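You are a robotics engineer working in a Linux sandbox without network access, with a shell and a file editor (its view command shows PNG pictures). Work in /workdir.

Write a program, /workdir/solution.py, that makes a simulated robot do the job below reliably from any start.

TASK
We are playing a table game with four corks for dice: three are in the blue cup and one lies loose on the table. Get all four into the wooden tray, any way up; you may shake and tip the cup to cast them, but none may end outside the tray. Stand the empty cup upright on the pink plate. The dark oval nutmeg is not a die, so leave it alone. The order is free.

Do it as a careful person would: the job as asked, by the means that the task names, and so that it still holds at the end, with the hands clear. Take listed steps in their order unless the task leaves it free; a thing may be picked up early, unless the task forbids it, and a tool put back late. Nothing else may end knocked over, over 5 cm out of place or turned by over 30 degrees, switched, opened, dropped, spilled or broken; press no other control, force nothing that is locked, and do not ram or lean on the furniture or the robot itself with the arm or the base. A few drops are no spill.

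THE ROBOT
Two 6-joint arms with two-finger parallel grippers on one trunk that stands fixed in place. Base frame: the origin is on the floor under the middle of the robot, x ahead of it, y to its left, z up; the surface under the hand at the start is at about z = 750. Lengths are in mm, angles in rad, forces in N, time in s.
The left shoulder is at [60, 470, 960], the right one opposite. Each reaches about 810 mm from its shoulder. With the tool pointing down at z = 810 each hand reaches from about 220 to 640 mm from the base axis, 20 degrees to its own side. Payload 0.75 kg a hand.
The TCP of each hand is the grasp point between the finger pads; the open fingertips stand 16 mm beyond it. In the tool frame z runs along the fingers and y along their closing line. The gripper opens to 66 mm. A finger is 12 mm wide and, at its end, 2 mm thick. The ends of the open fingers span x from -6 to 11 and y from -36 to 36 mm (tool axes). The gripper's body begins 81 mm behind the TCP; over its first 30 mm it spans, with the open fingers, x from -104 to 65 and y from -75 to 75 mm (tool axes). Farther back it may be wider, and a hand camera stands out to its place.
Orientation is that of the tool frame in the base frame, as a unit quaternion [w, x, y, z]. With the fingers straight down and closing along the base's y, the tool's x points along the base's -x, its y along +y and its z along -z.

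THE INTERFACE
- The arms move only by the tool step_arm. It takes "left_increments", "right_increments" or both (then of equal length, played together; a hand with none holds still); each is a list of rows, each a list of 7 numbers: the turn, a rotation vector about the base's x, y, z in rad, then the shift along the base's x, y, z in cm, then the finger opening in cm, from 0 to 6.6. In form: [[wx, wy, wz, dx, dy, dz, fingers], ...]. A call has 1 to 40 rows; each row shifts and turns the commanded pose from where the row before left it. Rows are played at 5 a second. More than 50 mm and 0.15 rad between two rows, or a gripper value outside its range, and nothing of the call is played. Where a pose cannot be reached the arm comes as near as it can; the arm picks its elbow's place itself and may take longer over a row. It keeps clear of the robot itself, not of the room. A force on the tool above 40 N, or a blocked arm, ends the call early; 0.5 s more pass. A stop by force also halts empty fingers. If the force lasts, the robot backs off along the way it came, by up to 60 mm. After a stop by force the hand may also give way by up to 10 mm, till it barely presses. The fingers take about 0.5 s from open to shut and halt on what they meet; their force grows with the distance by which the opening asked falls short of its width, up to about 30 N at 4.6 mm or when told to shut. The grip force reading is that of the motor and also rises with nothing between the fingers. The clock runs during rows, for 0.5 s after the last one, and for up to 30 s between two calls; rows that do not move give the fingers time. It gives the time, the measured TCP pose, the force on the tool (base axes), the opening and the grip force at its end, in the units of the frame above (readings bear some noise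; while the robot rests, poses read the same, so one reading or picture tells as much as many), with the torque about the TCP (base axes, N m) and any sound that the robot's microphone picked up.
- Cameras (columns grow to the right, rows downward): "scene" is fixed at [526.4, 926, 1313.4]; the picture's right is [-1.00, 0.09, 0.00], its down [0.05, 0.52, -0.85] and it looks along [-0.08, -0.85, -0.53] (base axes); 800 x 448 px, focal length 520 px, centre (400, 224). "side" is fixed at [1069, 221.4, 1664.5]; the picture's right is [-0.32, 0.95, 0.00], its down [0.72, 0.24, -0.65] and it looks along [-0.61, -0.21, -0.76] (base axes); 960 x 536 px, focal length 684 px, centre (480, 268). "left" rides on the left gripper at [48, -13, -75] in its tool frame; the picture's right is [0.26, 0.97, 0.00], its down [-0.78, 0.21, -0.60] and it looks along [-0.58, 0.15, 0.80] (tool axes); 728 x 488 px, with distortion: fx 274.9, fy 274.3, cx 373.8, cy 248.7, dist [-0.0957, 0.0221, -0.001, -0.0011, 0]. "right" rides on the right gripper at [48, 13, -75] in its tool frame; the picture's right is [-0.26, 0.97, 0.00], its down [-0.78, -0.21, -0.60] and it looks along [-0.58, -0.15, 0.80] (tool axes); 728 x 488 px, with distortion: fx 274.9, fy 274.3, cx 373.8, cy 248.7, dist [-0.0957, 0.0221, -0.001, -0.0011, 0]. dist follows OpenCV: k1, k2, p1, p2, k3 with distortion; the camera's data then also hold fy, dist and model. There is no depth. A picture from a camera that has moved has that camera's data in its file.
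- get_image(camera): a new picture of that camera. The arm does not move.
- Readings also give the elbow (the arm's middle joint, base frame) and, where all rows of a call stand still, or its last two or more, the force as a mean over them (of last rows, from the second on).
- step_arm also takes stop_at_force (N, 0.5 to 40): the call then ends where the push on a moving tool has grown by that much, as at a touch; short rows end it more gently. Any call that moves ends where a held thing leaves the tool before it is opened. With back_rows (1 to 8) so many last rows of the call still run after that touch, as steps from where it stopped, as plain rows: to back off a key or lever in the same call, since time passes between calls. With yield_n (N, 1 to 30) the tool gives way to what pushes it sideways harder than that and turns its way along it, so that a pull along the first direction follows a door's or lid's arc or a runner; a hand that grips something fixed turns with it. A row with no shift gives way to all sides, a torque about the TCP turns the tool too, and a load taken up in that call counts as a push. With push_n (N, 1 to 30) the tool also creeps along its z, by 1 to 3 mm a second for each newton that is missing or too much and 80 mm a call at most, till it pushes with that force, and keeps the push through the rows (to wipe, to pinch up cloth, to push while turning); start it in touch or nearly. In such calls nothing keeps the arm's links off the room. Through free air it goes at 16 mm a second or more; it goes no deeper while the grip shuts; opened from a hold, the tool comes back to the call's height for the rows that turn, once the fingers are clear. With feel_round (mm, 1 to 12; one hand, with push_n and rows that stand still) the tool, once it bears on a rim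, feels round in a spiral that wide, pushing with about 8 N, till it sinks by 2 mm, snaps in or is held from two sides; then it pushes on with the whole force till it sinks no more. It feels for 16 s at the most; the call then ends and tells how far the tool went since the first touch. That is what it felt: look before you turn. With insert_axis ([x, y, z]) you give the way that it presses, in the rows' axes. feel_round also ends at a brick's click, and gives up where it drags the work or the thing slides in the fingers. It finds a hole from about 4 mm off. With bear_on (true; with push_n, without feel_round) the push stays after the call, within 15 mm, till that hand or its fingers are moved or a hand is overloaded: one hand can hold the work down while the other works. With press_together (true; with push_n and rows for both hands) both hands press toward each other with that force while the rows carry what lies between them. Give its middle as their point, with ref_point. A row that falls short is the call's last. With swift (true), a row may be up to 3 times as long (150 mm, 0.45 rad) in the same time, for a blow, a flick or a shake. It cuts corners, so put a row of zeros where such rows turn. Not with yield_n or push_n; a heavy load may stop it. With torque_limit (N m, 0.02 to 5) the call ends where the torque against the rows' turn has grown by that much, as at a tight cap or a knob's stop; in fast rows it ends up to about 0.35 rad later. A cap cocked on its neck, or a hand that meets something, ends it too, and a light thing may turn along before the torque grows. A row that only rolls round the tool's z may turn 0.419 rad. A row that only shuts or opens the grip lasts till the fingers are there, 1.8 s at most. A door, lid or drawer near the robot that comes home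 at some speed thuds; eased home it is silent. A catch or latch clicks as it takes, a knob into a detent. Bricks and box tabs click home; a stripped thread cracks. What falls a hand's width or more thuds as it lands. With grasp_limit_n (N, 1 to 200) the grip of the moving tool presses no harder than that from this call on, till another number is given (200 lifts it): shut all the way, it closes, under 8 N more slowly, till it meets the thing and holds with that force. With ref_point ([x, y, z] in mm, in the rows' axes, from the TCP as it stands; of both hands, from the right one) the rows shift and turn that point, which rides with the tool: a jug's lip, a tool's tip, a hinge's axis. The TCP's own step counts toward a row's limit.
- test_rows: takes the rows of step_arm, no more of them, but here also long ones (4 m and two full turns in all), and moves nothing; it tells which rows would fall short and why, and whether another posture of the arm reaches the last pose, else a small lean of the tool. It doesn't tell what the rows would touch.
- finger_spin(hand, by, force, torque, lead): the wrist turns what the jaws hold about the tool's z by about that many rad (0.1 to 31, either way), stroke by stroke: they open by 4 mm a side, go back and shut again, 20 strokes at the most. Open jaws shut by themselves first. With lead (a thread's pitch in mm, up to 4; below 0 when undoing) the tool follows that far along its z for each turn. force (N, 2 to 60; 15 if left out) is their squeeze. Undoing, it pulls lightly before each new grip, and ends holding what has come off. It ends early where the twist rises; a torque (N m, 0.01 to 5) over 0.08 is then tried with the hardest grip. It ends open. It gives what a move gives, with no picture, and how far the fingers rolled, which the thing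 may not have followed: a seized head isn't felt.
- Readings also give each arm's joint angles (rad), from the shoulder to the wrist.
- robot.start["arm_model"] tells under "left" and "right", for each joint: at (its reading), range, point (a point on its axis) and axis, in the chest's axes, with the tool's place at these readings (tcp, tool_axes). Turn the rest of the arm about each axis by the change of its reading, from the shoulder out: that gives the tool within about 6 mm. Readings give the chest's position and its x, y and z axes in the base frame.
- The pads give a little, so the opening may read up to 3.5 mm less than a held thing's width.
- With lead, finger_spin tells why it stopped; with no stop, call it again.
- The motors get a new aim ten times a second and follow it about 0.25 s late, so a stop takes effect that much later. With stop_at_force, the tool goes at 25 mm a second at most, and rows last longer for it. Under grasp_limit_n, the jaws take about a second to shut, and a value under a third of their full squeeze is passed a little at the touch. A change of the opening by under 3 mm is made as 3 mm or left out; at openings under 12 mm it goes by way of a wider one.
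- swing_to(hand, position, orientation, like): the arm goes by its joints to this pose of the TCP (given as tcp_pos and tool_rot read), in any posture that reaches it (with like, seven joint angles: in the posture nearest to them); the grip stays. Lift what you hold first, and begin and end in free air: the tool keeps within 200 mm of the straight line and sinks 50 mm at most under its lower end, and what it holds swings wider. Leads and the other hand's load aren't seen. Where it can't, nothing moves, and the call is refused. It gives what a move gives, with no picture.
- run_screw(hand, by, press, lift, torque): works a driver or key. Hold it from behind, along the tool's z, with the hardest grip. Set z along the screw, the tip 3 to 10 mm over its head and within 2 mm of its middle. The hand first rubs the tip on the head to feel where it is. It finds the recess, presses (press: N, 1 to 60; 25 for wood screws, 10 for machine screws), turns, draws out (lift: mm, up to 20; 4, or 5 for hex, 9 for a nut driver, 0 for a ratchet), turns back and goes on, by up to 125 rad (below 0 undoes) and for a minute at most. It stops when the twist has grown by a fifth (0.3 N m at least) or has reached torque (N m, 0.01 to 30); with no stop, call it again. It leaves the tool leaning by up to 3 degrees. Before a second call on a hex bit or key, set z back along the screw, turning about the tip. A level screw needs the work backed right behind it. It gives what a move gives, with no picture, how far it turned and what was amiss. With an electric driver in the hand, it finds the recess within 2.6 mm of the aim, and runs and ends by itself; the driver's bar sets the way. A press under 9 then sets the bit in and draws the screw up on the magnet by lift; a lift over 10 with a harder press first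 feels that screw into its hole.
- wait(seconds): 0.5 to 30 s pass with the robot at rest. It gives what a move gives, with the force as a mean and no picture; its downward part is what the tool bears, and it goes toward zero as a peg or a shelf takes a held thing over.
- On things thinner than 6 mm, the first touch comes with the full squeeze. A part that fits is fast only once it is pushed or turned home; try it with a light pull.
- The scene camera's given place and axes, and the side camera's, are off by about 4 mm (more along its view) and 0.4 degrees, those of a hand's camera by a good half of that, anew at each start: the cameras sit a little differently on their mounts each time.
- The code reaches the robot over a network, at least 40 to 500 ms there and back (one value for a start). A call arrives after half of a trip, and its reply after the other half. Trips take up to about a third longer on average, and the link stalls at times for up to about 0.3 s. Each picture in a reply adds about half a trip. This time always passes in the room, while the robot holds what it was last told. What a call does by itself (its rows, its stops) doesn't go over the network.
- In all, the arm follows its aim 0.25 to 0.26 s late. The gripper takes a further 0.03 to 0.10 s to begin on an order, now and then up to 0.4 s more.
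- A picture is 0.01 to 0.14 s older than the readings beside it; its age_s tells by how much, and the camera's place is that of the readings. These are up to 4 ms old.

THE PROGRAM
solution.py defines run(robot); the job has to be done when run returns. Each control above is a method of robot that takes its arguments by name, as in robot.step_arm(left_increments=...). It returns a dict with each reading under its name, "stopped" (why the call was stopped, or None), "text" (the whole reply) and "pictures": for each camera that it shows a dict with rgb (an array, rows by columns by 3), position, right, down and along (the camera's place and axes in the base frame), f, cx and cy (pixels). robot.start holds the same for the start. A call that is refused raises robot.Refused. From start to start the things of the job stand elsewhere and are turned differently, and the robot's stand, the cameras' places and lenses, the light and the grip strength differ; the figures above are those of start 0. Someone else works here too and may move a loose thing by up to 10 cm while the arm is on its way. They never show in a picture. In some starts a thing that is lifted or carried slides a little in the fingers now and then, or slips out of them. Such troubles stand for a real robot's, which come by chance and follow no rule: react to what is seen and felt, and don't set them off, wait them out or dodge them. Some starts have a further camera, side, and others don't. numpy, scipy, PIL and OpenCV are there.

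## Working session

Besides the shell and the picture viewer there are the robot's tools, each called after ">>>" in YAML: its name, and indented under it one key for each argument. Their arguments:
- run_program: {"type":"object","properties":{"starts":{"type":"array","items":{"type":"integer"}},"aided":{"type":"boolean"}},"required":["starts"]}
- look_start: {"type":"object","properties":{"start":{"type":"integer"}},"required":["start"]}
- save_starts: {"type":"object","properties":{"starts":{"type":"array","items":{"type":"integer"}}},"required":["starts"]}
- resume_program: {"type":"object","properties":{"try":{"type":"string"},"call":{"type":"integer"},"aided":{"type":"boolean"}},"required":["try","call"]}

Start 0 reads:
t: 0.0
left_tcp_pos: [360.3, 212.6, 1051.5]
left_tool_rot: [-0.003, 0.001, 1.0, 0.003]
left_contact_force: [1.0, -0.4, 0.3]
left_ft_torque: [0.06, 0.03, 0.06]
left_finger_gap: 66.1
left_finger_force: 0.0
left_joint angles: [0.709, 0.127, 0.0, 1.44, 0.0, 1.583, 0.707]
left_elbow: [134.1, 407.0, 1249.8]
right_tcp_pos: [268.2, -109.9, 1063.9]
right_tool_rot: [-0.003, 0.0, 1.0, -0.006]
right_contact_force: [-0.3, 1.0, -0.2]
right_ft_torque: [-0.07, 0.05, -0.01]
right_finger_gap: 66.1
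right_finger_force: 0.0
right_joint angles: [1.047, 0.204, 0.0, 1.292, 0.0, 1.658, 1.045]
right_elbow: [119.9, -367.0, 1241.9]
chest position: [0.0, -0.1, 960.1]
chest axes: [[1.0, -0.0002, 0.0], [0.0002, 1.0, 0.0], [0.0, 0.0, 1.0]]
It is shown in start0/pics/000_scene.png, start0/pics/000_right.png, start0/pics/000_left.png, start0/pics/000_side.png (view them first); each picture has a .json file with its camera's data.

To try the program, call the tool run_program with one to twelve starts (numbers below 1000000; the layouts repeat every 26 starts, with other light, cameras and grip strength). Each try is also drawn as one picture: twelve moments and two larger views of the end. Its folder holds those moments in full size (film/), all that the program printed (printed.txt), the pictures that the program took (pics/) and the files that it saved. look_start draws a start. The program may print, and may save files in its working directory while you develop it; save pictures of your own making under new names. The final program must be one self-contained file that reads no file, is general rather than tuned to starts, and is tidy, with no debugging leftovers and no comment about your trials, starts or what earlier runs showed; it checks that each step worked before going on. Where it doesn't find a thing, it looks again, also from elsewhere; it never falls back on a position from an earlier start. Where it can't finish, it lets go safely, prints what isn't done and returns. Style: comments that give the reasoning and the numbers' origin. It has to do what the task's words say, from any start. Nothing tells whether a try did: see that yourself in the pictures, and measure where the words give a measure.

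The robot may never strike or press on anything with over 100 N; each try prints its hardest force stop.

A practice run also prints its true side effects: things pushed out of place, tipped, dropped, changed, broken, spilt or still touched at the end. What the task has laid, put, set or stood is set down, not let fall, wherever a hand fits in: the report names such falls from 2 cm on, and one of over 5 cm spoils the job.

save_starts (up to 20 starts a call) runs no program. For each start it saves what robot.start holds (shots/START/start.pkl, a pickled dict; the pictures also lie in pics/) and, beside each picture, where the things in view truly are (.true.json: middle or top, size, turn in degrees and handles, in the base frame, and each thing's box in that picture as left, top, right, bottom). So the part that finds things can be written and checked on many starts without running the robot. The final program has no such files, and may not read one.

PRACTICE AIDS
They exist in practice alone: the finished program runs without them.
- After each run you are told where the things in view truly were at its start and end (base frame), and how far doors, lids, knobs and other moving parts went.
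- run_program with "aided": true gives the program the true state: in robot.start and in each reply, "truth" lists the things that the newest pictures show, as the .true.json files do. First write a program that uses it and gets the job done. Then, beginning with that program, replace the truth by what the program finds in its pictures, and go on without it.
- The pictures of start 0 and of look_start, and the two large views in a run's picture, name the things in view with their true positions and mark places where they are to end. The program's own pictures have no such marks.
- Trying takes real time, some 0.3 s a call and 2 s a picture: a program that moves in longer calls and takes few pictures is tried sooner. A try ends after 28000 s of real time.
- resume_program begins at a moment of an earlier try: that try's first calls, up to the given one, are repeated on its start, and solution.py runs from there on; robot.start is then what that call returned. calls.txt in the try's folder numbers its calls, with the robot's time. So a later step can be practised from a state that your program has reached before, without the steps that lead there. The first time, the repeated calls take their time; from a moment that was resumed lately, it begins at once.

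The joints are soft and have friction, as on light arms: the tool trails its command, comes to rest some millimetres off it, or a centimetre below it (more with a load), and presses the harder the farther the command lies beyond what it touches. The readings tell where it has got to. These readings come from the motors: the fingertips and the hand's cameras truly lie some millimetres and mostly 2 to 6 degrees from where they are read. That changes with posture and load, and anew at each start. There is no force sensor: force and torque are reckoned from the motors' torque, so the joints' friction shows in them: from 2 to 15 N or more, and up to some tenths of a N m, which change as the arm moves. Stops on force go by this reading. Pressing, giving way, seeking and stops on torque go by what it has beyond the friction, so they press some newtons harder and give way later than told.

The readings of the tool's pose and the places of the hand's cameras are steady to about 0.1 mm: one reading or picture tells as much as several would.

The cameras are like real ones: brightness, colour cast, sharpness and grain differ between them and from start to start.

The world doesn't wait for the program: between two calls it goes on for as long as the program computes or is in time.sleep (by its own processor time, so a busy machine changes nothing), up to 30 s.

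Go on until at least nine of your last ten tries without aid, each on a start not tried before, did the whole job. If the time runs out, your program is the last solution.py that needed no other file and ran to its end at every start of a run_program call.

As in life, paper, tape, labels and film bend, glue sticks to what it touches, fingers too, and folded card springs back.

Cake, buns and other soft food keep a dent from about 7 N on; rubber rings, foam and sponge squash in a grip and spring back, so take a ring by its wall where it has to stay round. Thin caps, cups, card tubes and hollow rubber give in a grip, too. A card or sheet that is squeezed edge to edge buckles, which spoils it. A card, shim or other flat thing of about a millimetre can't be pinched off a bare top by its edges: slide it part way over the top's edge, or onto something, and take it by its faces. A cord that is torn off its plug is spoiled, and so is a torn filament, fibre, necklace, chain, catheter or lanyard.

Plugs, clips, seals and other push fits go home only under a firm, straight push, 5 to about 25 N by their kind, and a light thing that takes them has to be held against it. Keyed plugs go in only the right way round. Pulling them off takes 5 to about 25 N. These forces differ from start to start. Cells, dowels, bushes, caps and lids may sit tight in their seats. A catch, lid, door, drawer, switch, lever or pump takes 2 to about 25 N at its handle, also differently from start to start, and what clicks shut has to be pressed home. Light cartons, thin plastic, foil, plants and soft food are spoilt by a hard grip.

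```bash
cd /workdir && ls -laR . | head -50 && cat start0/pics/*.json && nproc && python3 -c "import cv2, scipy, numpy; print(cv2.__version__, scipy.__version__, numpy.__version__)"; pip list 2>/dev/null
```

```text
.:
total 16
drwxr-xr-x  4 agent agent 4096 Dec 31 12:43 .
drwxr-xr-x 22 root  root  4096 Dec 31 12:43 ..
drwxr-xr-x  2 agent agent 4096 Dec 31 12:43 pics
drwxr-xr-x  3 agent agent 4096 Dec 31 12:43 start0

./pics:
total 8
drwxr-xr-x 2 agent agent 4096 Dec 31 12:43 .
drwxr-xr-x 4 agent agent 4096 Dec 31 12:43 ..

./start0:
total 12
drwxr-xr-x 3 agent agent 4096 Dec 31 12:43 .
drwxr-xr-x 4 agent agent 4096 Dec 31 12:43 ..
drwxr-xr-x 2 agent agent 4096 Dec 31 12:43 pics

./start0/pics:
total 2132
drwxr-xr-x 2 agent agent   4096 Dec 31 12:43 .
drwxr-xr-x 3 agent agent   4096 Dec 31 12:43 ..
-rw-r--r-- 1 agent agent    275 Jan  1  1970 000_left.json
-rw-r--r-- 1 agent agent 443552 Jan  1  1970 000_left.png
-rw-r--r-- 1 agent agent    277 Jan  1  1970 000_right.json
-rw-r--r-- 1 agent agent 438467 Jan  1  1970 000_right.png
-rw-r--r-- 1 agent agent    193 Jan  1  1970 000_scene.json
-rw-r--r-- 1 agent agent 501169 Jan  1  1970 000_scene.png
-rw-r--r-- 1 agent agent    197 Jan  1  1970 000_side.json
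-rw-r--r-- 1 agent agent 763116 Jan  1  1970 000_side.png
{"position": [313.5, 199.2, 1126.0], "right": [-0.2539, 0.9672, 0.0068], "down": [0.7799, 0.2005, 0.5928], "along": [0.5721, 0.1558, -0.8053], "f": 274.9, "cx": 373.8, "cy": 248.7, "fy": 274.3, "dist": [-0.0957, 0.0221, -0.001, -0.0011, 0], "model": "radial", "age_s": 0.028}{"position": [222.0, -97.8, 1138.1], "right": [0.2568, 0.9664, -0.0126], "down": [0.7791, -0.1993, 0.5943], "along": [0.5719, -0.1625, -0.8041], "f": 274.9, "cx": 373.8, "cy": 248.7, "fy": 274.3, "dist": [-0.0957, 0.0221, -0.001, -0.0011, 0], "model": "radial", "age_s": 0.043}{"position": [526.4, 926.0, 1313.4], "right": [-0.9961, 0.0887, 0.0], "down": [0.0466, 0.5229, -0.8511], "along": [-0.0755, -0.8478, -0.525], "f": 519.7, "cx": 400.0, "cy": 224.0, "age_s": 0.1}{"position": [1069.0, 221.4, 1664.5], "right": [-0.3185, 0.9479, 0.0], "down": [0.7215, 0.2425, -0.6486], "along": [-0.6148, -0.2066, -0.7611], "f": 684.5, "cx": 480.0, "cy": 268.0, "age_s": 0.036}2
4.12.0 1.16.1 2.3.5
```

View /workdir/start0/pics/000_scene.png

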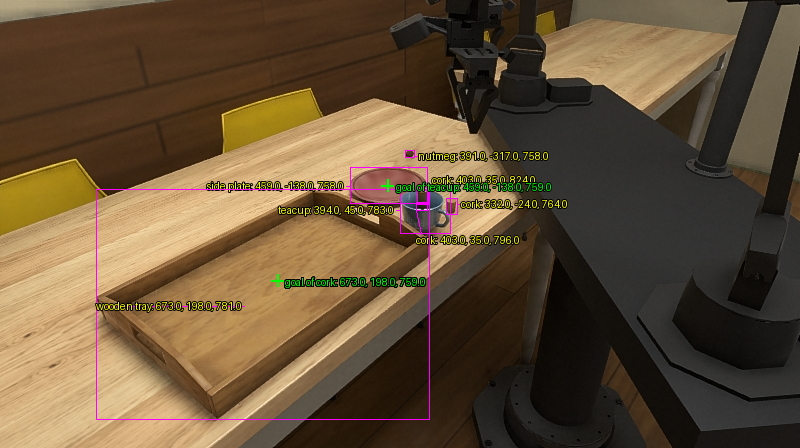

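View /workdir/start0/pics/000_right.png

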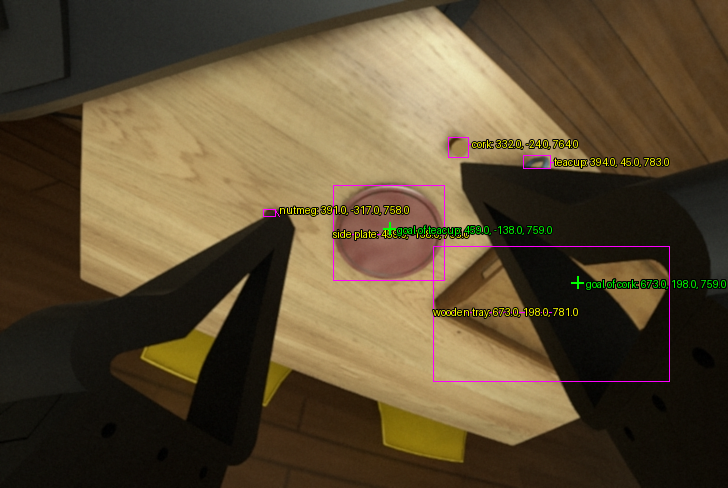

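View /workdir/start0/pics/000_left.png

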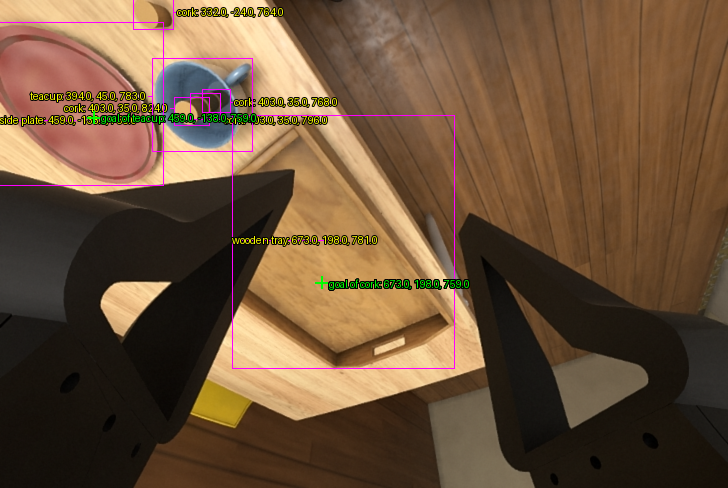

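View /workdir/start0/pics/000_side.png

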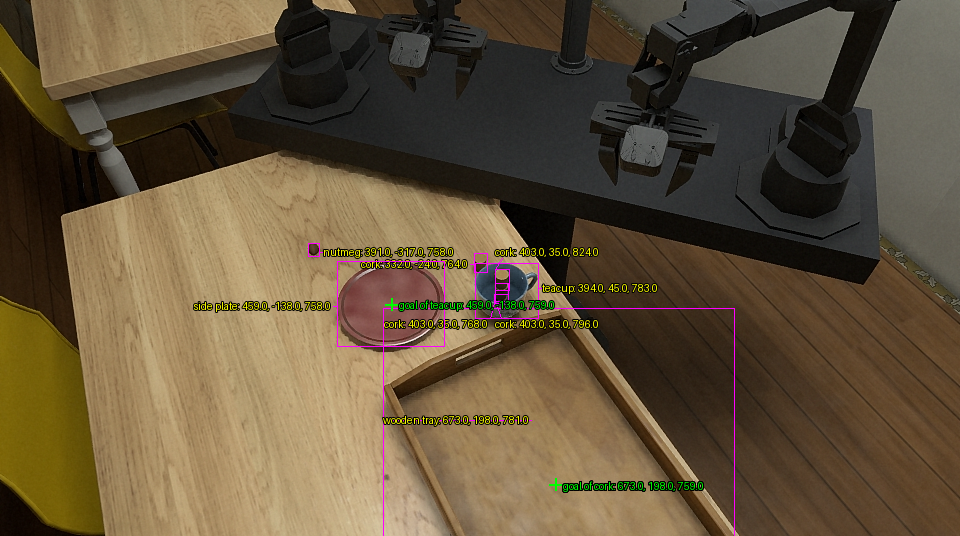

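>>> save_starts:
  starts: [0,1,2,3,4,5,6,7,8,9,10,11,12,13,14,15,16,17,18,19]

```text
shots/0: start.pkl, pics/000_scene.true.json, pics/000_right.true.json, pics/000_left.true.json, pics/000_side.true.json
shots/1: start.pkl, pics/000_scene.true.json, pics/000_right.true.json, pics/000_left.true.json, pics/000_side.true.json
shots/2: start.pkl, pics/000_scene.true.json, pics/000_right.true.json, pics/000_left.true.json, pics/000_side.true.json
shots/3: start.pkl, pics/000_scene.true.json, pics/000_right.true.json, pics/000_left.true.json, pics/000_side.true.json
shots/4: start.pkl, pics/000_scene.true.json, pics/000_right.true.json, pics/000_left.true.json, pics/000_side.true.json
shots/5: start.pkl, pics/000_scene.true.json, pics/000_right.true.json, pics/000_left.true.json, pics/000_side.true.json
shots/6: start.pkl, pics/000_scene.true.json, pics/000_right.true.json, pics/000_left.true.json, pics/000_side.true.json
shots/7: start.pkl, pics/000_scene.true.json, pics/000_right.true.json, pics/000_left.true.json, pics/000_side.true.json
shots/8: start.pkl, pics/000_scene.true.json, pics/000_right.true.json, pics/000_left.true.json, pics/000_side.true.json
shots/9: start.pkl, pics/000_scene.true.json, pics/000_right.true.json, pics/000_left.true.json, pics/000_side.true.json
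shots/10: start.pkl, pics/000_scene.true.json, pics/000_right.true.json, pics/000_left.true.json, pics/000_side.true.json
shots/11: start.pkl, pics/000_scene.true.json, pics/000_right.true.json, pics/000_left.true.json, pics/000_side.true.json
shots/12: start.pkl, pics/000_scene.true.json, pics/000_right.true.json, pics/000_left.true.json, pics/000_side.true.json
shots/13: start.pkl, pics/000_scene.true.json, pics/000_right.true.json, pics/000_left.true.json, pics/000_side.true.json
shots/14: start.pkl, pics/000_scene.true.json, pics/000_right.true.json, pics/000_left.true.json, pics/000_side.true.json
shots/15: start.pkl, pics/000_scene.true.json, pics/000_right.true.json, pics/000_left.true.json, pics/000_side.true.json
shots/16: start.pkl, pics/000_scene.true.json, pics/000_right.true.json, pics/000_left.true.json, pics/000_side.true.json
shots/17: start.pkl, pics/000_scene.true.json, pics/000_right.true.json, pics/000_left.true.json, pics/000_side.true.json
shots/18: start.pkl, pics/000_scene.true.json, pics/000_right.true.json, pics/000_left.true.json, pics/000_side.true.json
shots/19: start.pkl, pics/000_scene.true.json, pics/000_right.true.json, pics/000_left.true.json, pics/000_side.true.json
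```

```bash
cd /workdir && ls -R shots | head -40
```

```text
shots:
0
1
10
11
12
13
14
15
16
17
18
19
2
3
4
5
6
7
8
9

shots/0:
pics
start.pkl

shots/0/pics:
000_left.json
000_left.png
000_left.true.json
000_right.json
000_right.png
000_right.true.json
000_scene.json
000_scene.png
000_scene.true.json
000_side.json
000_side.png
000_side.true.json
```

>>> save_starts:
  starts: [20,21,22,23,24,25,26,27,28,29,30,31,32,33,34,35,36,37,38,39]

```text
shots/20: start.pkl, pics/000_scene.true.json, pics/000_right.true.json, pics/000_left.true.json, pics/000_side.true.json
shots/21: start.pkl, pics/000_scene.true.json, pics/000_right.true.json, pics/000_left.true.json, pics/000_side.true.json
shots/22: start.pkl, pics/000_scene.true.json, pics/000_right.true.json, pics/000_left.true.json, pics/000_side.true.json
shots/23: start.pkl, pics/000_scene.true.json, pics/000_right.true.json, pics/000_left.true.json, pics/000_side.true.json
shots/24: start.pkl, pics/000_scene.true.json, pics/000_right.true.json, pics/000_left.true.json, pics/000_side.true.json
shots/25: start.pkl, pics/000_scene.true.json, pics/000_right.true.json, pics/000_left.true.json, pics/000_side.true.json
shots/26: start.pkl, pics/000_scene.true.json, pics/000_right.true.json, pics/000_left.true.json, pics/000_side.true.json
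shots/27: start.pkl, pics/000_scene.true.json, pics/000_right.true.json, pics/000_left.true.json, pics/000_side.true.json
shots/28: start.pkl, pics/000_scene.true.json, pics/000_right.true.json, pics/000_left.true.json, pics/000_side.true.json
shots/29: start.pkl, pics/000_scene.true.json, pics/000_right.true.json, pics/000_left.true.json, pics/000_side.true.json
shots/30: start.pkl, pics/000_scene.true.json, pics/000_right.true.json, pics/000_left.true.json, pics/000_side.true.json
shots/31: start.pkl, pics/000_scene.true.json, pics/000_right.true.json, pics/000_left.true.json, pics/000_side.true.json
shots/32: start.pkl, pics/000_scene.true.json, pics/000_right.true.json, pics/000_left.true.json, pics/000_side.true.json
shots/33: start.pkl, pics/000_scene.true.json, pics/000_right.true.json, pics/000_left.true.json, pics/000_side.true.json
shots/34: start.pkl, pics/000_scene.true.json, pics/000_right.true.json, pics/000_left.true.json, pics/000_side.true.json
shots/35: start.pkl, pics/000_scene.true.json, pics/000_right.true.json, pics/000_left.true.json, pics/000_side.true.json
shots/36: start.pkl, pics/000_scene.true.json, pics/000_right.true.json, pics/000_left.true.json, pics/000_side.true.json
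shots/37: start.pkl, pics/000_scene.true.json, pics/000_right.true.json, pics/000_left.true.json, pics/000_side.true.json
shots/38: start.pkl, pics/000_scene.true.json, pics/000_right.true.json, pics/000_left.true.json, pics/000_side.true.json
shots/39: start.pkl, pics/000_scene.true.json, pics/000_right.true.json, pics/000_left.true.json, pics/000_side.true.json
```

```bash
cd /workdir && cat shots/0/pics/000_side.true.json; echo; python3 -c "
import pickle
s=pickle.load(open('shots/0/start.pkl','rb'))
for k,v in s.items():
    if k=='pictures':
        for c,p in v.items(): print(c,{a:(b if a!='rgb' else b.shape) for a,b in p.items()})
    else: print(repr(k),v)
"
```

```text
{"time_s": 0.0, "things": [{"name": "cork", "centre": [332.0, -24.0, 764.0], "size": [22.0, 22.0, 28.0], "yaw": -30.0, "tilt": 0, "foot_top_z": [750.0, 778.0], "box": [474, 253, 487, 272]}, {"name": "serving tray", "top": [673.0, 198.0, 759.0], "size": [428.0, 278.0], "yaw": 46.0}, {"name": "cork", "centre": [403.0, 35.0, 824.0], "size": [22.0, 22.0, 28.0], "yaw": 45.0, "tilt": 0, "foot_top_z": [810.0, 838.0], "box": [495, 269, 509, 290]}, {"name": "cork", "centre": [403.0, 35.0, 796.0], "size": [22.0, 22.0, 28.0], "yaw": 45.0, "tilt": 0, "foot_top_z": [782.0, 810.0], "box": [495, 283, 508, 301]}, {"name": "cork", "centre": [403.0, 35.0, 768.0], "size": [22.0, 22.0, 28.0], "yaw": 45.0, "tilt": 0, "foot_top_z": [754.0, 782.0], "box": [494, 294, 508, 303]}, {"name": "teacup", "centre": [394.0, 45.0, 783.0], "size": [113.0, 86.0, 66.0], "yaw": 135.0, "tilt": 0, "foot_top_z": [750.0, 816.0], "handles": [[357.0, 81.0, 793.0]], "box": [475, 263, 538, 318]}, {"name": "side plate", "centre": [459.0, -138.0, 758.0], "size": [163.0, 163.0, 16.0], "yaw": -32.0, "tilt": 0, "foot_top_z": [750.0, 766.0], "box":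 [337, 261, 444, 346]}, {"name": "nutmeg", "centre": [391.0, -317.0, 758.0], "size": [24.0, 19.0, 18.0], "yaw": 45.0, "tilt": 18, "foot_top_z": [745.0, 771.0], "box": [308, 243, 319, 256]}, {"name": "wooden tray", "centre": [673.0, 198.0, 781.0], "size": [460.0, 310.0, 62.0], "yaw": 46.0, "tilt": 0, "foot_top_z": [750.0, 812.0], "handles": [[518.0, 36.0, 806.0], [829.0, 360.0, 806.0]], "box": [383, 308, 734, 536]}]}
'stopped' None
'text' t: 0.0
left_tcp_pos: [360.3, 212.6, 1051.5]
left_tool_rot: [-0.003, 0.001, 1.0, 0.003]
left_contact_force: [1.0, -0.4, 0.3]
left_ft_torque: [0.06, 0.03, 0.06]
left_finger_gap: 66.1
left_finger_force: 0.0
left_joint angles: [0.709, 0.127, 0.0, 1.44, 0.0, 1.583, 0.707]
left_elbow: [134.1, 407.0, 1249.8]
right_tcp_pos: [268.2, -109.9, 1063.9]
right_tool_rot: [-0.003, 0.0, 1.0, -0.006]
right_contact_force: [-0.3, 1.0, -0.2]
right_ft_torque: [-0.07, 0.05, -0.01]
right_finger_gap: 66.1
right_finger_force: 0.0
right_joint angles: [1.047, 0.204, 0.0, 1.292, 0.0, 1.658, 1.045]
right_elbow: [119.9, -367.0, 1241.9]
chest position: [0.0, -0.1, 960.1]
chest axes: [[1.0, -0.0002, 0.0], [0.0002, 1.0, 0.0], [0.0, 0.0, 1.0]]
't' 0.0
'left_tcp_pos' [360.3, 212.6, 1051.5]
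'left_tool_rot' [-0.003, 0.001, 1.0, 0.003]
'left_contact_force' [1.0, -0.4, 0.3]
'left_ft_torque' [0.06, 0.03, 0.06]
'left_finger_gap' 66.1
'left_finger_force' 0.0
'left_joint angles' [0.709, 0.127, 0.0, 1.44, 0.0, 1.583, 0.707]
'left_elbow' [134.1, 407.0, 1249.8]
'right_tcp_pos' [268.2, -109.9, 1063.9]
'right_tool_rot' [-0.003, 0.0, 1.0, -0.006]
'right_contact_force' [-0.3, 1.0, -0.2]
'right_ft_torque' [-0.07, 0.05, -0.01]
'right_finger_gap' 66.1
'right_finger_force' 0.0
'right_joint angles' [1.047, 0.204, 0.0, 1.292, 0.0, 1.658, 1.045]
'right_elbow' [119.9, -367.0, 1241.9]
'chest position' [0.0, -0.1, 960.1]
'chest axes' [[1.0, -0.0002, 0.0], [0.0002, 1.0, 0.0], [0.0, 0.0, 1.0]]
scene {'position': array([ 526.4,  926. , 1313.4]), 'right': array([-0.9961,  0.0887,  0.    ]), 'down': array([ 0.0466,  0.5229, -0.8511]), 'along': array([-0.0755, -0.8478, -0.525 ]), 'f': 519.7, 'cx': 400.0, 'cy': 224.0, 'age_s': 0.1, 'rgb': (448, 800, 3)}
right {'position': array([ 222. ,  -97.8, 1138.1]), 'right': array([ 0.2568,  0.9664, -0.0126]), 'down': array([ 0.7791, -0.1993,  0.5943]), 'along': array([ 0.5719, -0.1625, -0.8041]), 'f': 274.9, 'cx': 373.8, 'cy': 248.7, 'fy': 274.3, 'dist': array([-0.0957,  0.0221, -0.001 , -0.0011,  0.    ]), 'model': 'radial', 'age_s': 0.043, 'rgb': (488, 728, 3)}
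left {'position': array([ 313.5,  199.2, 1126. ]), 'right': array([-0.2539,  0.9672,  0.0068]), 'down': array([0.7799, 0.2005, 0.5928]), 'along': array([ 0.5721,  0.1558, -0.8053]), 'f': 274.9, 'cx': 373.8, 'cy': 248.7, 'fy': 274.3, 'dist': array([-0.0957,  0.0221, -0.001 , -0.0011,  0.    ]), 'model': 'radial', 'age_s': 0.028, 'rgb': (488, 728, 3)}
side {'position': array([1069. ,  221.4, 1664.5]), 'right': array([-0.3185,  0.9479,  0.    ]), 'down': array([ 0.7215,  0.2425, -0.6486]), 'along': array([-0.6148, -0.2066, -0.7611]), 'f': 684.5, 'cx': 480.0, 'cy': 268.0, 'age_s': 0.036, 'rgb': (536, 960, 3)}
'arm_model' {'left': {'at': [0.7086, 0.12689, 0.0, 1.44007, 0.00035, 1.58371, 0.70686], 'range': [[-3.05433, 3.05433], [-1.81514, 1.22173], [0.0, 0.0], [0.03491, 3.10669], [-3.05433, 3.05433], [-1.8326, 2.19911], [-3.05433, 3.05433]], 'point': [[60.0, 470.0, -48.0], [60.0, 470.0, 0.0], [60.0, 470.0, 0.0], [133.7, 406.8, 290.0], [285.5, 276.7, 290.8], [361.5, 211.6, 291.2], [360.7, 212.2, 186.4]], 'axis': [[0.0, 0.0, -1.0], [0.6508, 0.7593, 0.0], [0.0, 0.0, 0.0], [0.6508, 0.7593, 0.0], [-0.7593, 0.6508, -0.0037], [0.6508, 0.7593, -0.0003], [0.0072, -0.0057, 1.0]], 'slides': [False, False, False, False, False, False, False], 'tcp': [360.1, 212.7, 91.4], 'tool_axes': [[-1.0, 0.0009, 0.0064], [0.0009, 1.0, 0.0057], [-0.0064, 0.0057, -1.0]]}, 'right': {'at': [1.04632, 0.20508, 0.0, 1.29172, 0.0, 1.65789, 1.0451], 'range': [[-3.05433, 3.05433], [-1.81514, 1.22173], [0.0, 0.0], [0.03491, 3.10669], [-3.05433, 3.05433], [-1.8326, 2.19911], [-3.05433, 3.05433]], 'point': [[60.0, -470.0, -48.1], [60.0, -470.0, 0.0], [60.0, -470.0, 0.0], [119.8, -366.6, 281.6], [219.6, -194.0, 296.4], [269.6, -107.7, 303.8], [268.9, -108.9, 199.0]], 'axis': [[0.0, 0.0, 1.0], [-0.8656, 0.5007, 0.0],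 [0.0, 0.0, 0.0], [-0.8656, 0.5007, 0.0], [0.4993, 0.8633, 0.0739], [-0.8656, 0.5007, 0.0], [-0.0065, -0.0114, -0.9999]], 'slides': [False, False, False, False, False, False, False], 'tcp': [268.4, -109.9, 104.0], 'tool_axes': [[-1.0, -0.0005, 0.0057], [-0.0006, 0.9999, -0.0114], [-0.0057, -0.0114, -0.9999]]}}
```

```bash
cd /workdir && cat > tr.py <<'E'
import json,glob,pickle,numpy as np
def truth(s):
    out={}
    for f in sorted(glob.glob(f'shots/{s}/pics/*.true.json')):
        for t in json.load(open(f))['things']:
            k=(t['name'],tuple(t.get('centre',t.get('top'))))
            out[k]=t
    return list(out.values())
def start(s): return pickle.load(open(f'shots/{s}/start.pkl','rb'))
if __name__=='__main__':
  for s in range(28):
    st=start(s)
    print('==',s,list(st['pictures']),st['left_tcp_pos'],st['right_tcp_pos'],st['chest position'],'scene',st['pictures']['scene']['position'], st['pictures'].get('side',{}).get('position'))
    for t in sorted(truth(s),key=lambda t:t['name']):
        if t['name']=='cork' and t['centre'][2]>790: continue
        print('   ',t['name'],t.get('centre',t.get('top')),t['size'],t['yaw'],t.get('tilt'),t.get('handles','') if 'cup' in t['name'] else '')
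E
python3 tr.py | sed 's/\.0//g'
```

```text
== 0 ['scene', 'right', 'left', 'side'] [360.3, 212.6, 1051.5] [268.2, -109.9, 1063.9] [0, -0.1, 960.1] scene [ 526.4  926.  1313.4] [1069.   221.4 1664.5]
    cork [332, -24, 764] [22, 22, 28] -30 0 
    cork [403, 35, 768] [22, 22, 28] 45 0 
    nutmeg [391, -317, 758] [24, 19, 18] 45 18 
    serving tray [673, 198, 759] [428, 278] 46 None 
    side plate [459, -138, 758] [163, 163, 16] -32 0 
    teacup [394, 45, 783] [113, 86, 66] 135 0 [[357, 81, 793]]
    wooden tray [673, 198, 781] [460, 310, 62] 46 0 
== 1 ['scene', 'right', 'left', 'side'] [335.9, 111.8, 996.7] [326.2, -138.6, 1060.1] [0.1, 0.2, 960.1] scene [ 778.3 -722.2 1311.2] [ 659.1  879.5 1410.4]
    cork [345, -37, 764] [22, 22, 28] -175 0 
    cork [438, 0, 768] [22, 22, 28] 45 0 
    nutmeg [427, -352, 758] [24, 19, 18] 45 18 
    serving tray [709, 175, 759] [428, 278] -128 None 
    side plate [494, -161, 758] [163, 163, 16] -47 0 
    teacup [429, 9, 783] [113, 86, 66] 135 0 [[392, 46, 793]]
    wooden tray [709, 175, 781] [460, 310, 62] -128 0 
== 2 ['scene', 'right', 'left', 'side'] [322.1, 148.2, 1057] [341.5, -93.6, 1030.6] [0.1, -0, 959.9] scene [ 649.1 -816.5 1138.1] [1000.8 -450.2 1577.3]
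    cork [334, -4, 764] [22, 22, 28] -31 0 
    nutmeg [462, -317, 758] [24, 19, 18] 45 18 
    serving tray [733, 235, 759] [428, 278] -137 None 
    side plate [578, -98, 758] [163, 163, 16] -137 0 
    teacup [464, 45, 783] [113, 86, 66] 135 0 [[428, 81, 793]]
== 3 ['scene', 'right', 'left', 'side'] [315.3, 161.4, 1056.4] [276.4, -88.3, 1056.7] [-0.1, 0.1, 959.9] scene [ 244.2  957.7 1327.7] [1372.8   49.4 1484.4]
    cork [303, -76, 764] [22, 22, 28] -56 0 
    cork [474, 35, 768] [22, 22, 28] 45 0 
    nutmeg [462, -317, 758] [24, 19, 18] 45 18 
    serving tray [730, 250, 759] [428, 278] 57 None 
    side plate [467, -165, 758] [163, 163, 16] 41 0 
    teacup [464, 45, 783] [113, 86, 66] 135 0 [[428, 81, 793]]
== 4 ['scene', 'right', 'left', 'side'] [341.9, 91.7, 997.6] [315.9, -159.8, 1029.5] [-0.1, -0.1, 960] scene [ 527.2 1261.3 1313.7] [ 978.6  367.1 1671.4]
    cork [329, -78, 764] [22, 22, 28] 157 0 
    cork [403, -35, 768] [22, 22, 28] 45 0 
    nutmeg [391, -388, 758] [24, 19, 18] 45 18 
    serving tray [682, 130, 759] [428, 278] -140 None 
    side plate [478, -178, 758] [163, 163, 16] 147 0 
    teacup [394, -26, 783] [113, 86, 66] 135 0 [[357, 11, 793]]
    wooden tray [682, 130, 781] [460, 310, 62] -140 0 
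== 5 ['scene', 'right', 'left', 'side'] [304.2, 182.3, 1127.5] [331.1, -125.8, 997.9] [0.1, -0.1, 960.2] scene [1184.   774.5 1259.4] [1136.5  190.2 1724.2]
    cork [300, -85, 764] [22, 22, 28] -150 0 
    cork [403, 35, 768] [22, 22, 28] 45 0 
    nutmeg [391, -317, 758] [24, 19, 18] 45 18 
    serving tray [701, 289, 759] [428, 278] -139 None 
    side plate [455, -149, 758] [163, 163, 16] -45 0 
    teacup [394, 45, 783] [113, 86, 66] 135 0 [[357, 81, 793]]
== 6 ['scene', 'right', 'left', 'side'] [378.3, 178.2, 997.9] [341, -94.5, 997.5] [0.1, 0.1, 960.2] scene [ 394.4  977.  1334.4] [1259.3 -233.3 1556.1]
    cork [312, -115, 764] [22, 22, 28] 158 0 
    cork [474, 35, 768] [22, 22, 28] 45 0 
    nutmeg [462, -317, 758] [24, 19, 18] 45 18 
    serving tray [739, 248, 759] [428, 278] -130 None 
    side plate [537, -85, 758] [163, 163, 16] 45 0 
    teacup [464, 45, 783] [113, 86, 66] 135 0 [[428, 81, 793]]
    wooden tray [739, 248, 781] [460, 310, 62] -130 0 
== 7 ['scene', 'right', 'left', 'side'] [265, 118.9, 1075.6] [400.8, -248.2, 1030.1] [0, 0, 960] scene [ 149.4  942.5 1245.6] [1259.9  -93.7 1525.9]
    cork [247, -73, 764] [22, 22, 28] 100 0 
    cork [403, -35, 768] [22, 22, 28] 45 0 
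    nutmeg [391, -388, 758] [24, 19, 18] 45 18 
    serving tray [692, 185, 759] [428, 278] 59 None 
    side plate [459, -186, 758] [163, 163, 16] 129 0 
    teacup [394, -26, 783] [113, 86, 66] 135 0 [[357, 11, 793]]
== 8 ['scene', 'right', 'left', 'side'] [333.4, 118.3, 997.2] [369.8, -195, 1030.9] [0, -0, 960.1] scene [1346.   991.3 1424.8] [1214.2  237.4 1599.5]
    cork [288, -33, 764] [22, 22, 28] 36 0 
    cork [438, 0, 768] [22, 22, 28] 45 0 
    nutmeg [427, -352, 758] [24, 19, 18] 45 18 
    serving tray [698, 193, 759] [428, 278] -147 None 
    side plate [509, -175, 758] [163, 163, 16] -44 0 
    teacup [429, 9, 783] [113, 86, 66] 135 0 [[392, 46, 793]]
    wooden tray [698, 193, 781] [460, 310, 62] -147 0 
== 9 ['scene', 'right', 'left', 'side'] [307.5, 176.5, 1069.1] [339.6, -98.7, 996.7] [-0.2, -0.1, 959.9] scene [ 547.3  950.8 1302.8] [1000.3 -432.7 1979.5]
    cork [288, -9, 764] [22, 22, 28] -35 0 
    cork [403, 35, 768] [22, 22, 28] 45 0 
    nutmeg [391, -317, 758] [24, 19, 18] 45 18 
    serving tray [658, 205, 759] [428, 278] 45 None 
    side plate [444, -132, 758] [163, 163, 16] -139 0 
    teacup [394, 45, 783] [113, 86, 66] 135 0 [[357, 81, 793]]
== 10 ['scene', 'right', 'left', 'side'] [262.2, 124.4, 1087.3] [274.1, -94, 1082.2] [-0, -0.1, 960] scene [ 543.9 -845.  1278.8] [ 468.9  895.  1453.8]
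    cork [307, -108, 764] [22, 22, 28] 46 0 
    cork [403, 35, 768] [22, 22, 28] 45 0 
    nutmeg [391, -317, 758] [24, 19, 18] 45 18 
    serving tray [644, 257, 759] [428, 278] 44 None 
    side plate [508, -117, 758] [163, 163, 16] -137 0 
    teacup [394, 45, 783] [113, 86, 66] 135 0 [[357, 81, 793]]
== 11 ['scene', 'right', 'left', 'side'] [305.1, 180.9, 1100.3] [265.4, -118, 1086.5] [-0.1, 0, 960] scene [ 981.5  848.1 1311. ] [1181.3 -344.6 1481.3]
    cork [319, -15, 764] [22, 22, 28] 125 0 
    nutmeg [462, -317, 758] [24, 19, 18] 45 18 
    serving tray [728, 205, 759] [428, 278] 45 None 
    side plate [515, -142, 758] [163, 163, 16] 54 0 
    teacup [464, 45, 783] [113, 86, 66] 135 0 [[428, 81, 793]]
== 12 ['scene', 'right', 'left', 'side'] [277, 85.1, 1059] [308.7, -173.1, 1069.4] [-0, 0, 960] scene [ 714.7 -803.7 1163.4] [1015.7  402.1 1588.6]
    cork [315, -115, 764] [22, 22, 28] 12 0 
    cork [403, -35, 768] [22, 22, 28] 45 0 
    nutmeg [391, -388, 758] [24, 19, 18] 45 18 
    serving tray [658, 134, 759] [428, 278] 45 None 
    side plate [467, -156, 758] [163, 163, 16] 45 0 
    teacup [394, -26, 783] [113, 86, 66] 135 0 [[357, 11, 793]]
== 13 ['scene', 'right', 'left', 'side'] [312.9, 166.5, 1073.4] [328.4, -132.5, 1040.5] [-0.1, 0.2, 959.9] scene [ 316.   991.8 1238.7] [1206.6  -89.1 1569.4]
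    cork [284, -19, 764] [22, 22, 28] 152 0 
    cork [403, 35, 768] [22, 22, 28] 45 0 
    nutmeg [391, -317, 758] [24, 19, 18] 45 18 
    serving tray [674, 252, 759] [428, 278] 42 None 
    side plate [488, -110, 758] [163, 163, 16] -124 0 
    teacup [394, 45, 783] [113, 86, 66] 135 0 [[357, 81, 793]]
== 14 ['scene', 'right', 'left', 'side'] [326.2, 138.1, 997.7] [301.8, -185.6, 1102.3] [0, -0, 960.1] scene [ 558.  -858.3 1135.5] [ 940.4 -417.4 1642.7]
    cork [316, -111, 764] [22, 22, 28] 133 0 
    cork [403, -35, 768] [22, 22, 28] 45 0 
    nutmeg [391, -388, 758] [24, 19, 18] 45 18 
    serving tray [687, 178, 759] [428, 278] 55 None 
    side plate [467, -156, 758] [163, 163, 16] 45 0 
    teacup [394, -26, 783] [113, 86, 66] 135 0 [[357, 11, 793]]
    wooden tray [687, 178, 781] [460, 310, 62] 55 0 
== 15 ['scene', 'right', 'left', 'side'] [321.6, 148.4, 1057.6] [278.1, -82.7, 1076.9] [-0, 0, 959.9] scene [ 311.5 -782.1 1176.8] [1227.8  286.3 1961.1]
    cork [312, 20, 764] [22, 22, 28] -143 0 
    cork [403, 35, 768] [22, 22, 28] 45 0 
    nutmeg [391, -317, 758] [24, 19, 18] 45 18 
    serving tray [658, 205, 759] [428, 278] 45 None 
    side plate [426, -168, 758] [163, 163, 16] 65 0 
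    teacup [394, 45, 783] [113, 86, 66] 135 0 [[357, 81, 793]]
    wooden tray [658, 205, 781] [460, 310, 62] 45 0 
== 16 ['scene', 'right', 'left', 'side'] [330.7, 127.5, 1020.5] [274.6, -94.1, 1080.8] [-0.1, -0, 960.1] scene [ 252.4  944.  1182.9] [ 931.8 -272.6 1685.6]
    cork [291, -63, 764] [22, 22, 28] 109 0 
    cork [403, 35, 768] [22, 22, 28] 45 0 
    nutmeg [391, -317, 758] [24, 19, 18] 45 18 
    serving tray [658, 205, 759] [428, 278] 45 None 
    side plate [490, -93, 758] [163, 163, 16] -46 0 
    teacup [394, 45, 783] [113, 86, 66] 135 0 [[357, 81, 793]]
    wooden tray [658, 205, 781] [460, 310, 62] 45 0 
== 17 ['scene', 'right', 'left', 'side'] [260.7, 126.6, 1102.2] [368.7, -197.7, 1020.5] [0, 0.2, 959.8] scene [ 430.9 -791.7 1128.4] [ 936.2  649.5 1507.8]
    cork [368, -58, 764] [22, 22, 28] 67 0 
    cork [438, 0, 768] [22, 22, 28] 45 0 
    nutmeg [427, -352, 758] [24, 19, 18] 45 18 
    serving tray [693, 170, 759] [428, 278] 45 None 
    side plate [482, -178, 758] [163, 163, 16] -51 0 
    teacup [429, 9, 783] [113, 86, 66] 135 0 [[392, 46, 793]]
== 18 ['scene', 'right', 'left', 'side'] [345.3, 78.9, 997.1] [317.1, -158, 1056.3] [0, -0.1, 959.8] scene [1103.9  736.8 1198.2] [1199.7   -3.8 1595.7]
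    cork [381, -128, 764] [22, 22, 28] 107 0 
    cork [403, -35, 768] [22, 22, 28] 45 0 
    nutmeg [391, -388, 758] [24, 19, 18] 45 18 
    serving tray [663, 168, 759] [428, 278] 37 None 
    side plate [454, -226, 758] [163, 163, 16] 144 0 
    teacup [394, -26, 783] [113, 86, 66] 135 0 [[357, 11, 793]]
    wooden tray [663, 168, 781] [460, 310, 62] 37 0 
== 19 ['scene', 'right', 'left', 'side'] [321.8, 148.9, 1041.8] [340, -97.8, 996.4] [-0, 0.1, 959.9] scene [ 243.1  901.  1256.1] [1132.6 -302.2 1500.7]
    cork [339, -16, 764] [22, 22, 28] -21 0 
    cork [403, 35, 768] [22, 22, 28] 45 0 
    nutmeg [391, -317, 758] [24, 19, 18] 45 18 
    serving tray [658, 205, 759] [428, 278] 45 None 
    side plate [442, -166, 758] [163, 163, 16] 37 0 
    teacup [394, 45, 783] [113, 86, 66] 135 0 [[357, 81, 793]]
    wooden tray [658, 205, 781] [460, 310, 62] 45 0 
== 20 ['scene', 'right', 'left', 'side'] [361.5, 210.6, 1044.6] [328, -133.2, 998] [-0.1, -0, 959.9] scene [  66.4  868.4 1281.9] [ 851.7 -350.9 1727.7]
    cork [284, -20, 764] [22, 22, 28] -26 0 
    cork [474, 35, 768] [22, 22, 28] 45 0 
    nutmeg [462, -317, 758] [24, 19, 18] 45 18 
    serving tray [692, 231, 759] [428, 278] -134 None 
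    side plate [490, -161, 758] [163, 163, 16] -142 0 
    teacup [464, 45, 783] [113, 86, 66] 135 0 [[428, 81, 793]]
    wooden tray [692, 231, 781] [460, 310, 62] -134 0 
== 21 ['scene', 'right', 'left', 'side'] [347.2, 234.3, 1077.4] [278.7, -80.8, 1072.7] [-0, -0.1, 960] scene [ 825.8   11.  1792.9] [ 835.4  881.8 1895.9]
    cork [416, 117, 764] [22, 22, 28] 146 0 
    cork [474, 35, 768] [22, 22, 28] 45 0 
    nutmeg [462, -317, 758] [24, 19, 18] 45 18 
    serving tray [728, 205, 759] [428, 278] 45 None 
    side plate [525, -135, 758] [163, 163, 16] 136 0 
    teacup [464, 45, 783] [113, 86, 66] 135 0 [[428, 81, 793]]
== 22 ['scene', 'right', 'left', 'side'] [259.5, 131.1, 1106.5] [276.8, -84.5, 1065.3] [0, 0, 960] scene [ 903.8  962.1 1307.6] [1352.2  136.1 2009.2]
    cork [317, -35, 764] [22, 22, 28] -171 0 
    cork [403, 35, 768] [22, 22, 28] 45 0 
    nutmeg [391, -317, 758] [24, 19, 18] 45 18 
    serving tray [699, 303, 759] [428, 278] 51 None 
    side plate [444, -144, 758] [163, 163, 16] -56 0 
    teacup [394, 45, 783] [113, 86, 66] 135 0 [[357, 81, 793]]
== 23 ['scene', 'right', 'left', 'side'] [270.5, 106.2, 1067.6] [263.5, -121.2, 1069.1] [0.2, 0.1, 959.9] scene [ 180.2 -780.8 1255. ] [ 782.2 -688.  1503.7]
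    cork [301, -83, 764] [22, 22, 28] -14 0 
    cork [474, 35, 768] [22, 22, 28] 45 0 
    nutmeg [462, -317, 758] [24, 19, 18] 45 18 
    serving tray [728, 205, 759] [428, 278] 45 None 
    side plate [572, -117, 758] [163, 163, 16] -46 0 
    teacup [464, 45, 783] [113, 86, 66] 135 0 [[428, 81, 793]]
== 24 ['scene', 'right', 'left', 'side'] [324.8, 141.5, 998.7] [269.6, -107.8, 1071.8] [-0, -0.3, 960.1] scene [1142.1  800.5 1253.2] [1092.1  273.1 1732.9]
    cork [327, -32, 764] [22, 22, 28] 157 0 
    cork [474, 35, 768] [22, 22, 28] 45 0 
    nutmeg [462, -317, 758] [24, 19, 18] 45 18 
    serving tray [750, 216, 759] [428, 278] 38 None 
    side plate [568, -108, 758] [163, 163, 16] 145 0 
    teacup [464, 45, 783] [113, 86, 66] 135 0 [[428, 81, 793]]
== 25 ['scene', 'right', 'left', 'side'] [316.1, 161.3, 1103.4] [331.7, -123.9, 997.5] [0, 0, 959.8] scene [ 203.8 -720.6 1256.4] [ 932.3 -432.3 1565.8]
    cork [334, -7, 764] [22, 22, 28] -113 0 
    cork [403, 35, 768] [22, 22, 28] 45 0 
    nutmeg [391, -317, 758] [24, 19, 18] 45 18 
    serving tray [668, 182, 759] [428, 278] 47 None 
    side plate [436, -163, 758] [163, 163, 16] -119 0 
    teacup [394, 45, 783] [113, 86, 66] 135 0 [[357, 81, 793]]
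== 26 ['scene', 'right', 'left', 'side'] [314.9, 162.5, 1092] [333.2, -118.6, 997.3] [0.2, -0.1, 960.1] scene [ 541.6  978.8 1151.7] [1092.7 -100.9 1631. ]
    cork [332, -24, 764] [22, 22, 28] -30 0 
    cork [403, 35, 768] [22, 22, 28] 45 0 
    nutmeg [391, -317, 758] [24, 19, 18] 45 18 
    serving tray [673, 198, 759] [428, 278] 46 None 
    side plate [459, -138, 758] [163, 163, 16] -32 0 
    teacup [394, 45, 783] [113, 86, 66] 135 0 [[357, 81, 793]]
== 27 ['scene', 'right', 'left', 'side'] [369.2, 196.5, 997.6] [311.9, -167.8, 1076.7] [0.2, 0.2, 960.1] scene [ 301.4 -742.1 1257.8] [1130.3 -299.5 1541.9]
    cork [345, -37, 764] [22, 22, 28] -175 0 
    cork [438, 0, 768] [22, 22, 28] 45 0 
    nutmeg [427, -352, 758] [24, 19, 18] 45 18 
    serving tray [709, 175, 759] [428, 278] -128 None 
    side plate [494, -161, 758] [163, 163, 16] -47 0 
    teacup [429, 9, 783] [113, 86, 66] 135 0 [[392, 46, 793]]
    wooden tray [709, 175, 781] [460, 310, 62] -128 0 
```

```bash
cd /workdir && mkdir -p v && cat > mont.py <<'E'
import cv2,sys,numpy as np
def mont(ims,cols,w,labels=None):
    out=[]
    h=max(int(i.shape[0]*w/i.shape[1]) for i in ims)
    for k,i in enumerate(ims):
        r=cv2.resize(i,(w,int(i.shape[0]*w/i.shape[1])),interpolation=cv2.INTER_AREA if w<i.shape[1] else cv2.INTER_CUBIC)
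        c=np.zeros((h,w,3),np.uint8); c[:r.shape[0]]=r
        if labels: cv2.putText(c,str(labels[k]),(4,16),0,0.55,(0,255,0),1,cv2.LINE_AA)
        out.append(c)
    while len(out)%cols: out.append(np.zeros_like(out[0]))
    return np.vstack([np.hstack(out[i:i+cols]) for i in range(0,len(out),cols)])
if __name__=='__main__':
    o,cols,w=sys.argv[1],int(sys.argv[2]),int(sys.argv[3])
    fs=sys.argv[4:]
    cv2.imwrite(o,mont([cv2.imread(f) for f in fs],cols,w,['/'.join(f.replace('/pics','').split('/')[-2:]) for f in fs]))
E
python3 mont.py v/a.jpg 4 480 $(for i in $(seq 1 20); do echo shots/$i/pics/000_scene.png; done)
python3 mont.py v/b.jpg 4 480 $(for i in $(seq 1 20); do echo shots/$i/pics/000_side.png; done)
```

```text
(no output)
```

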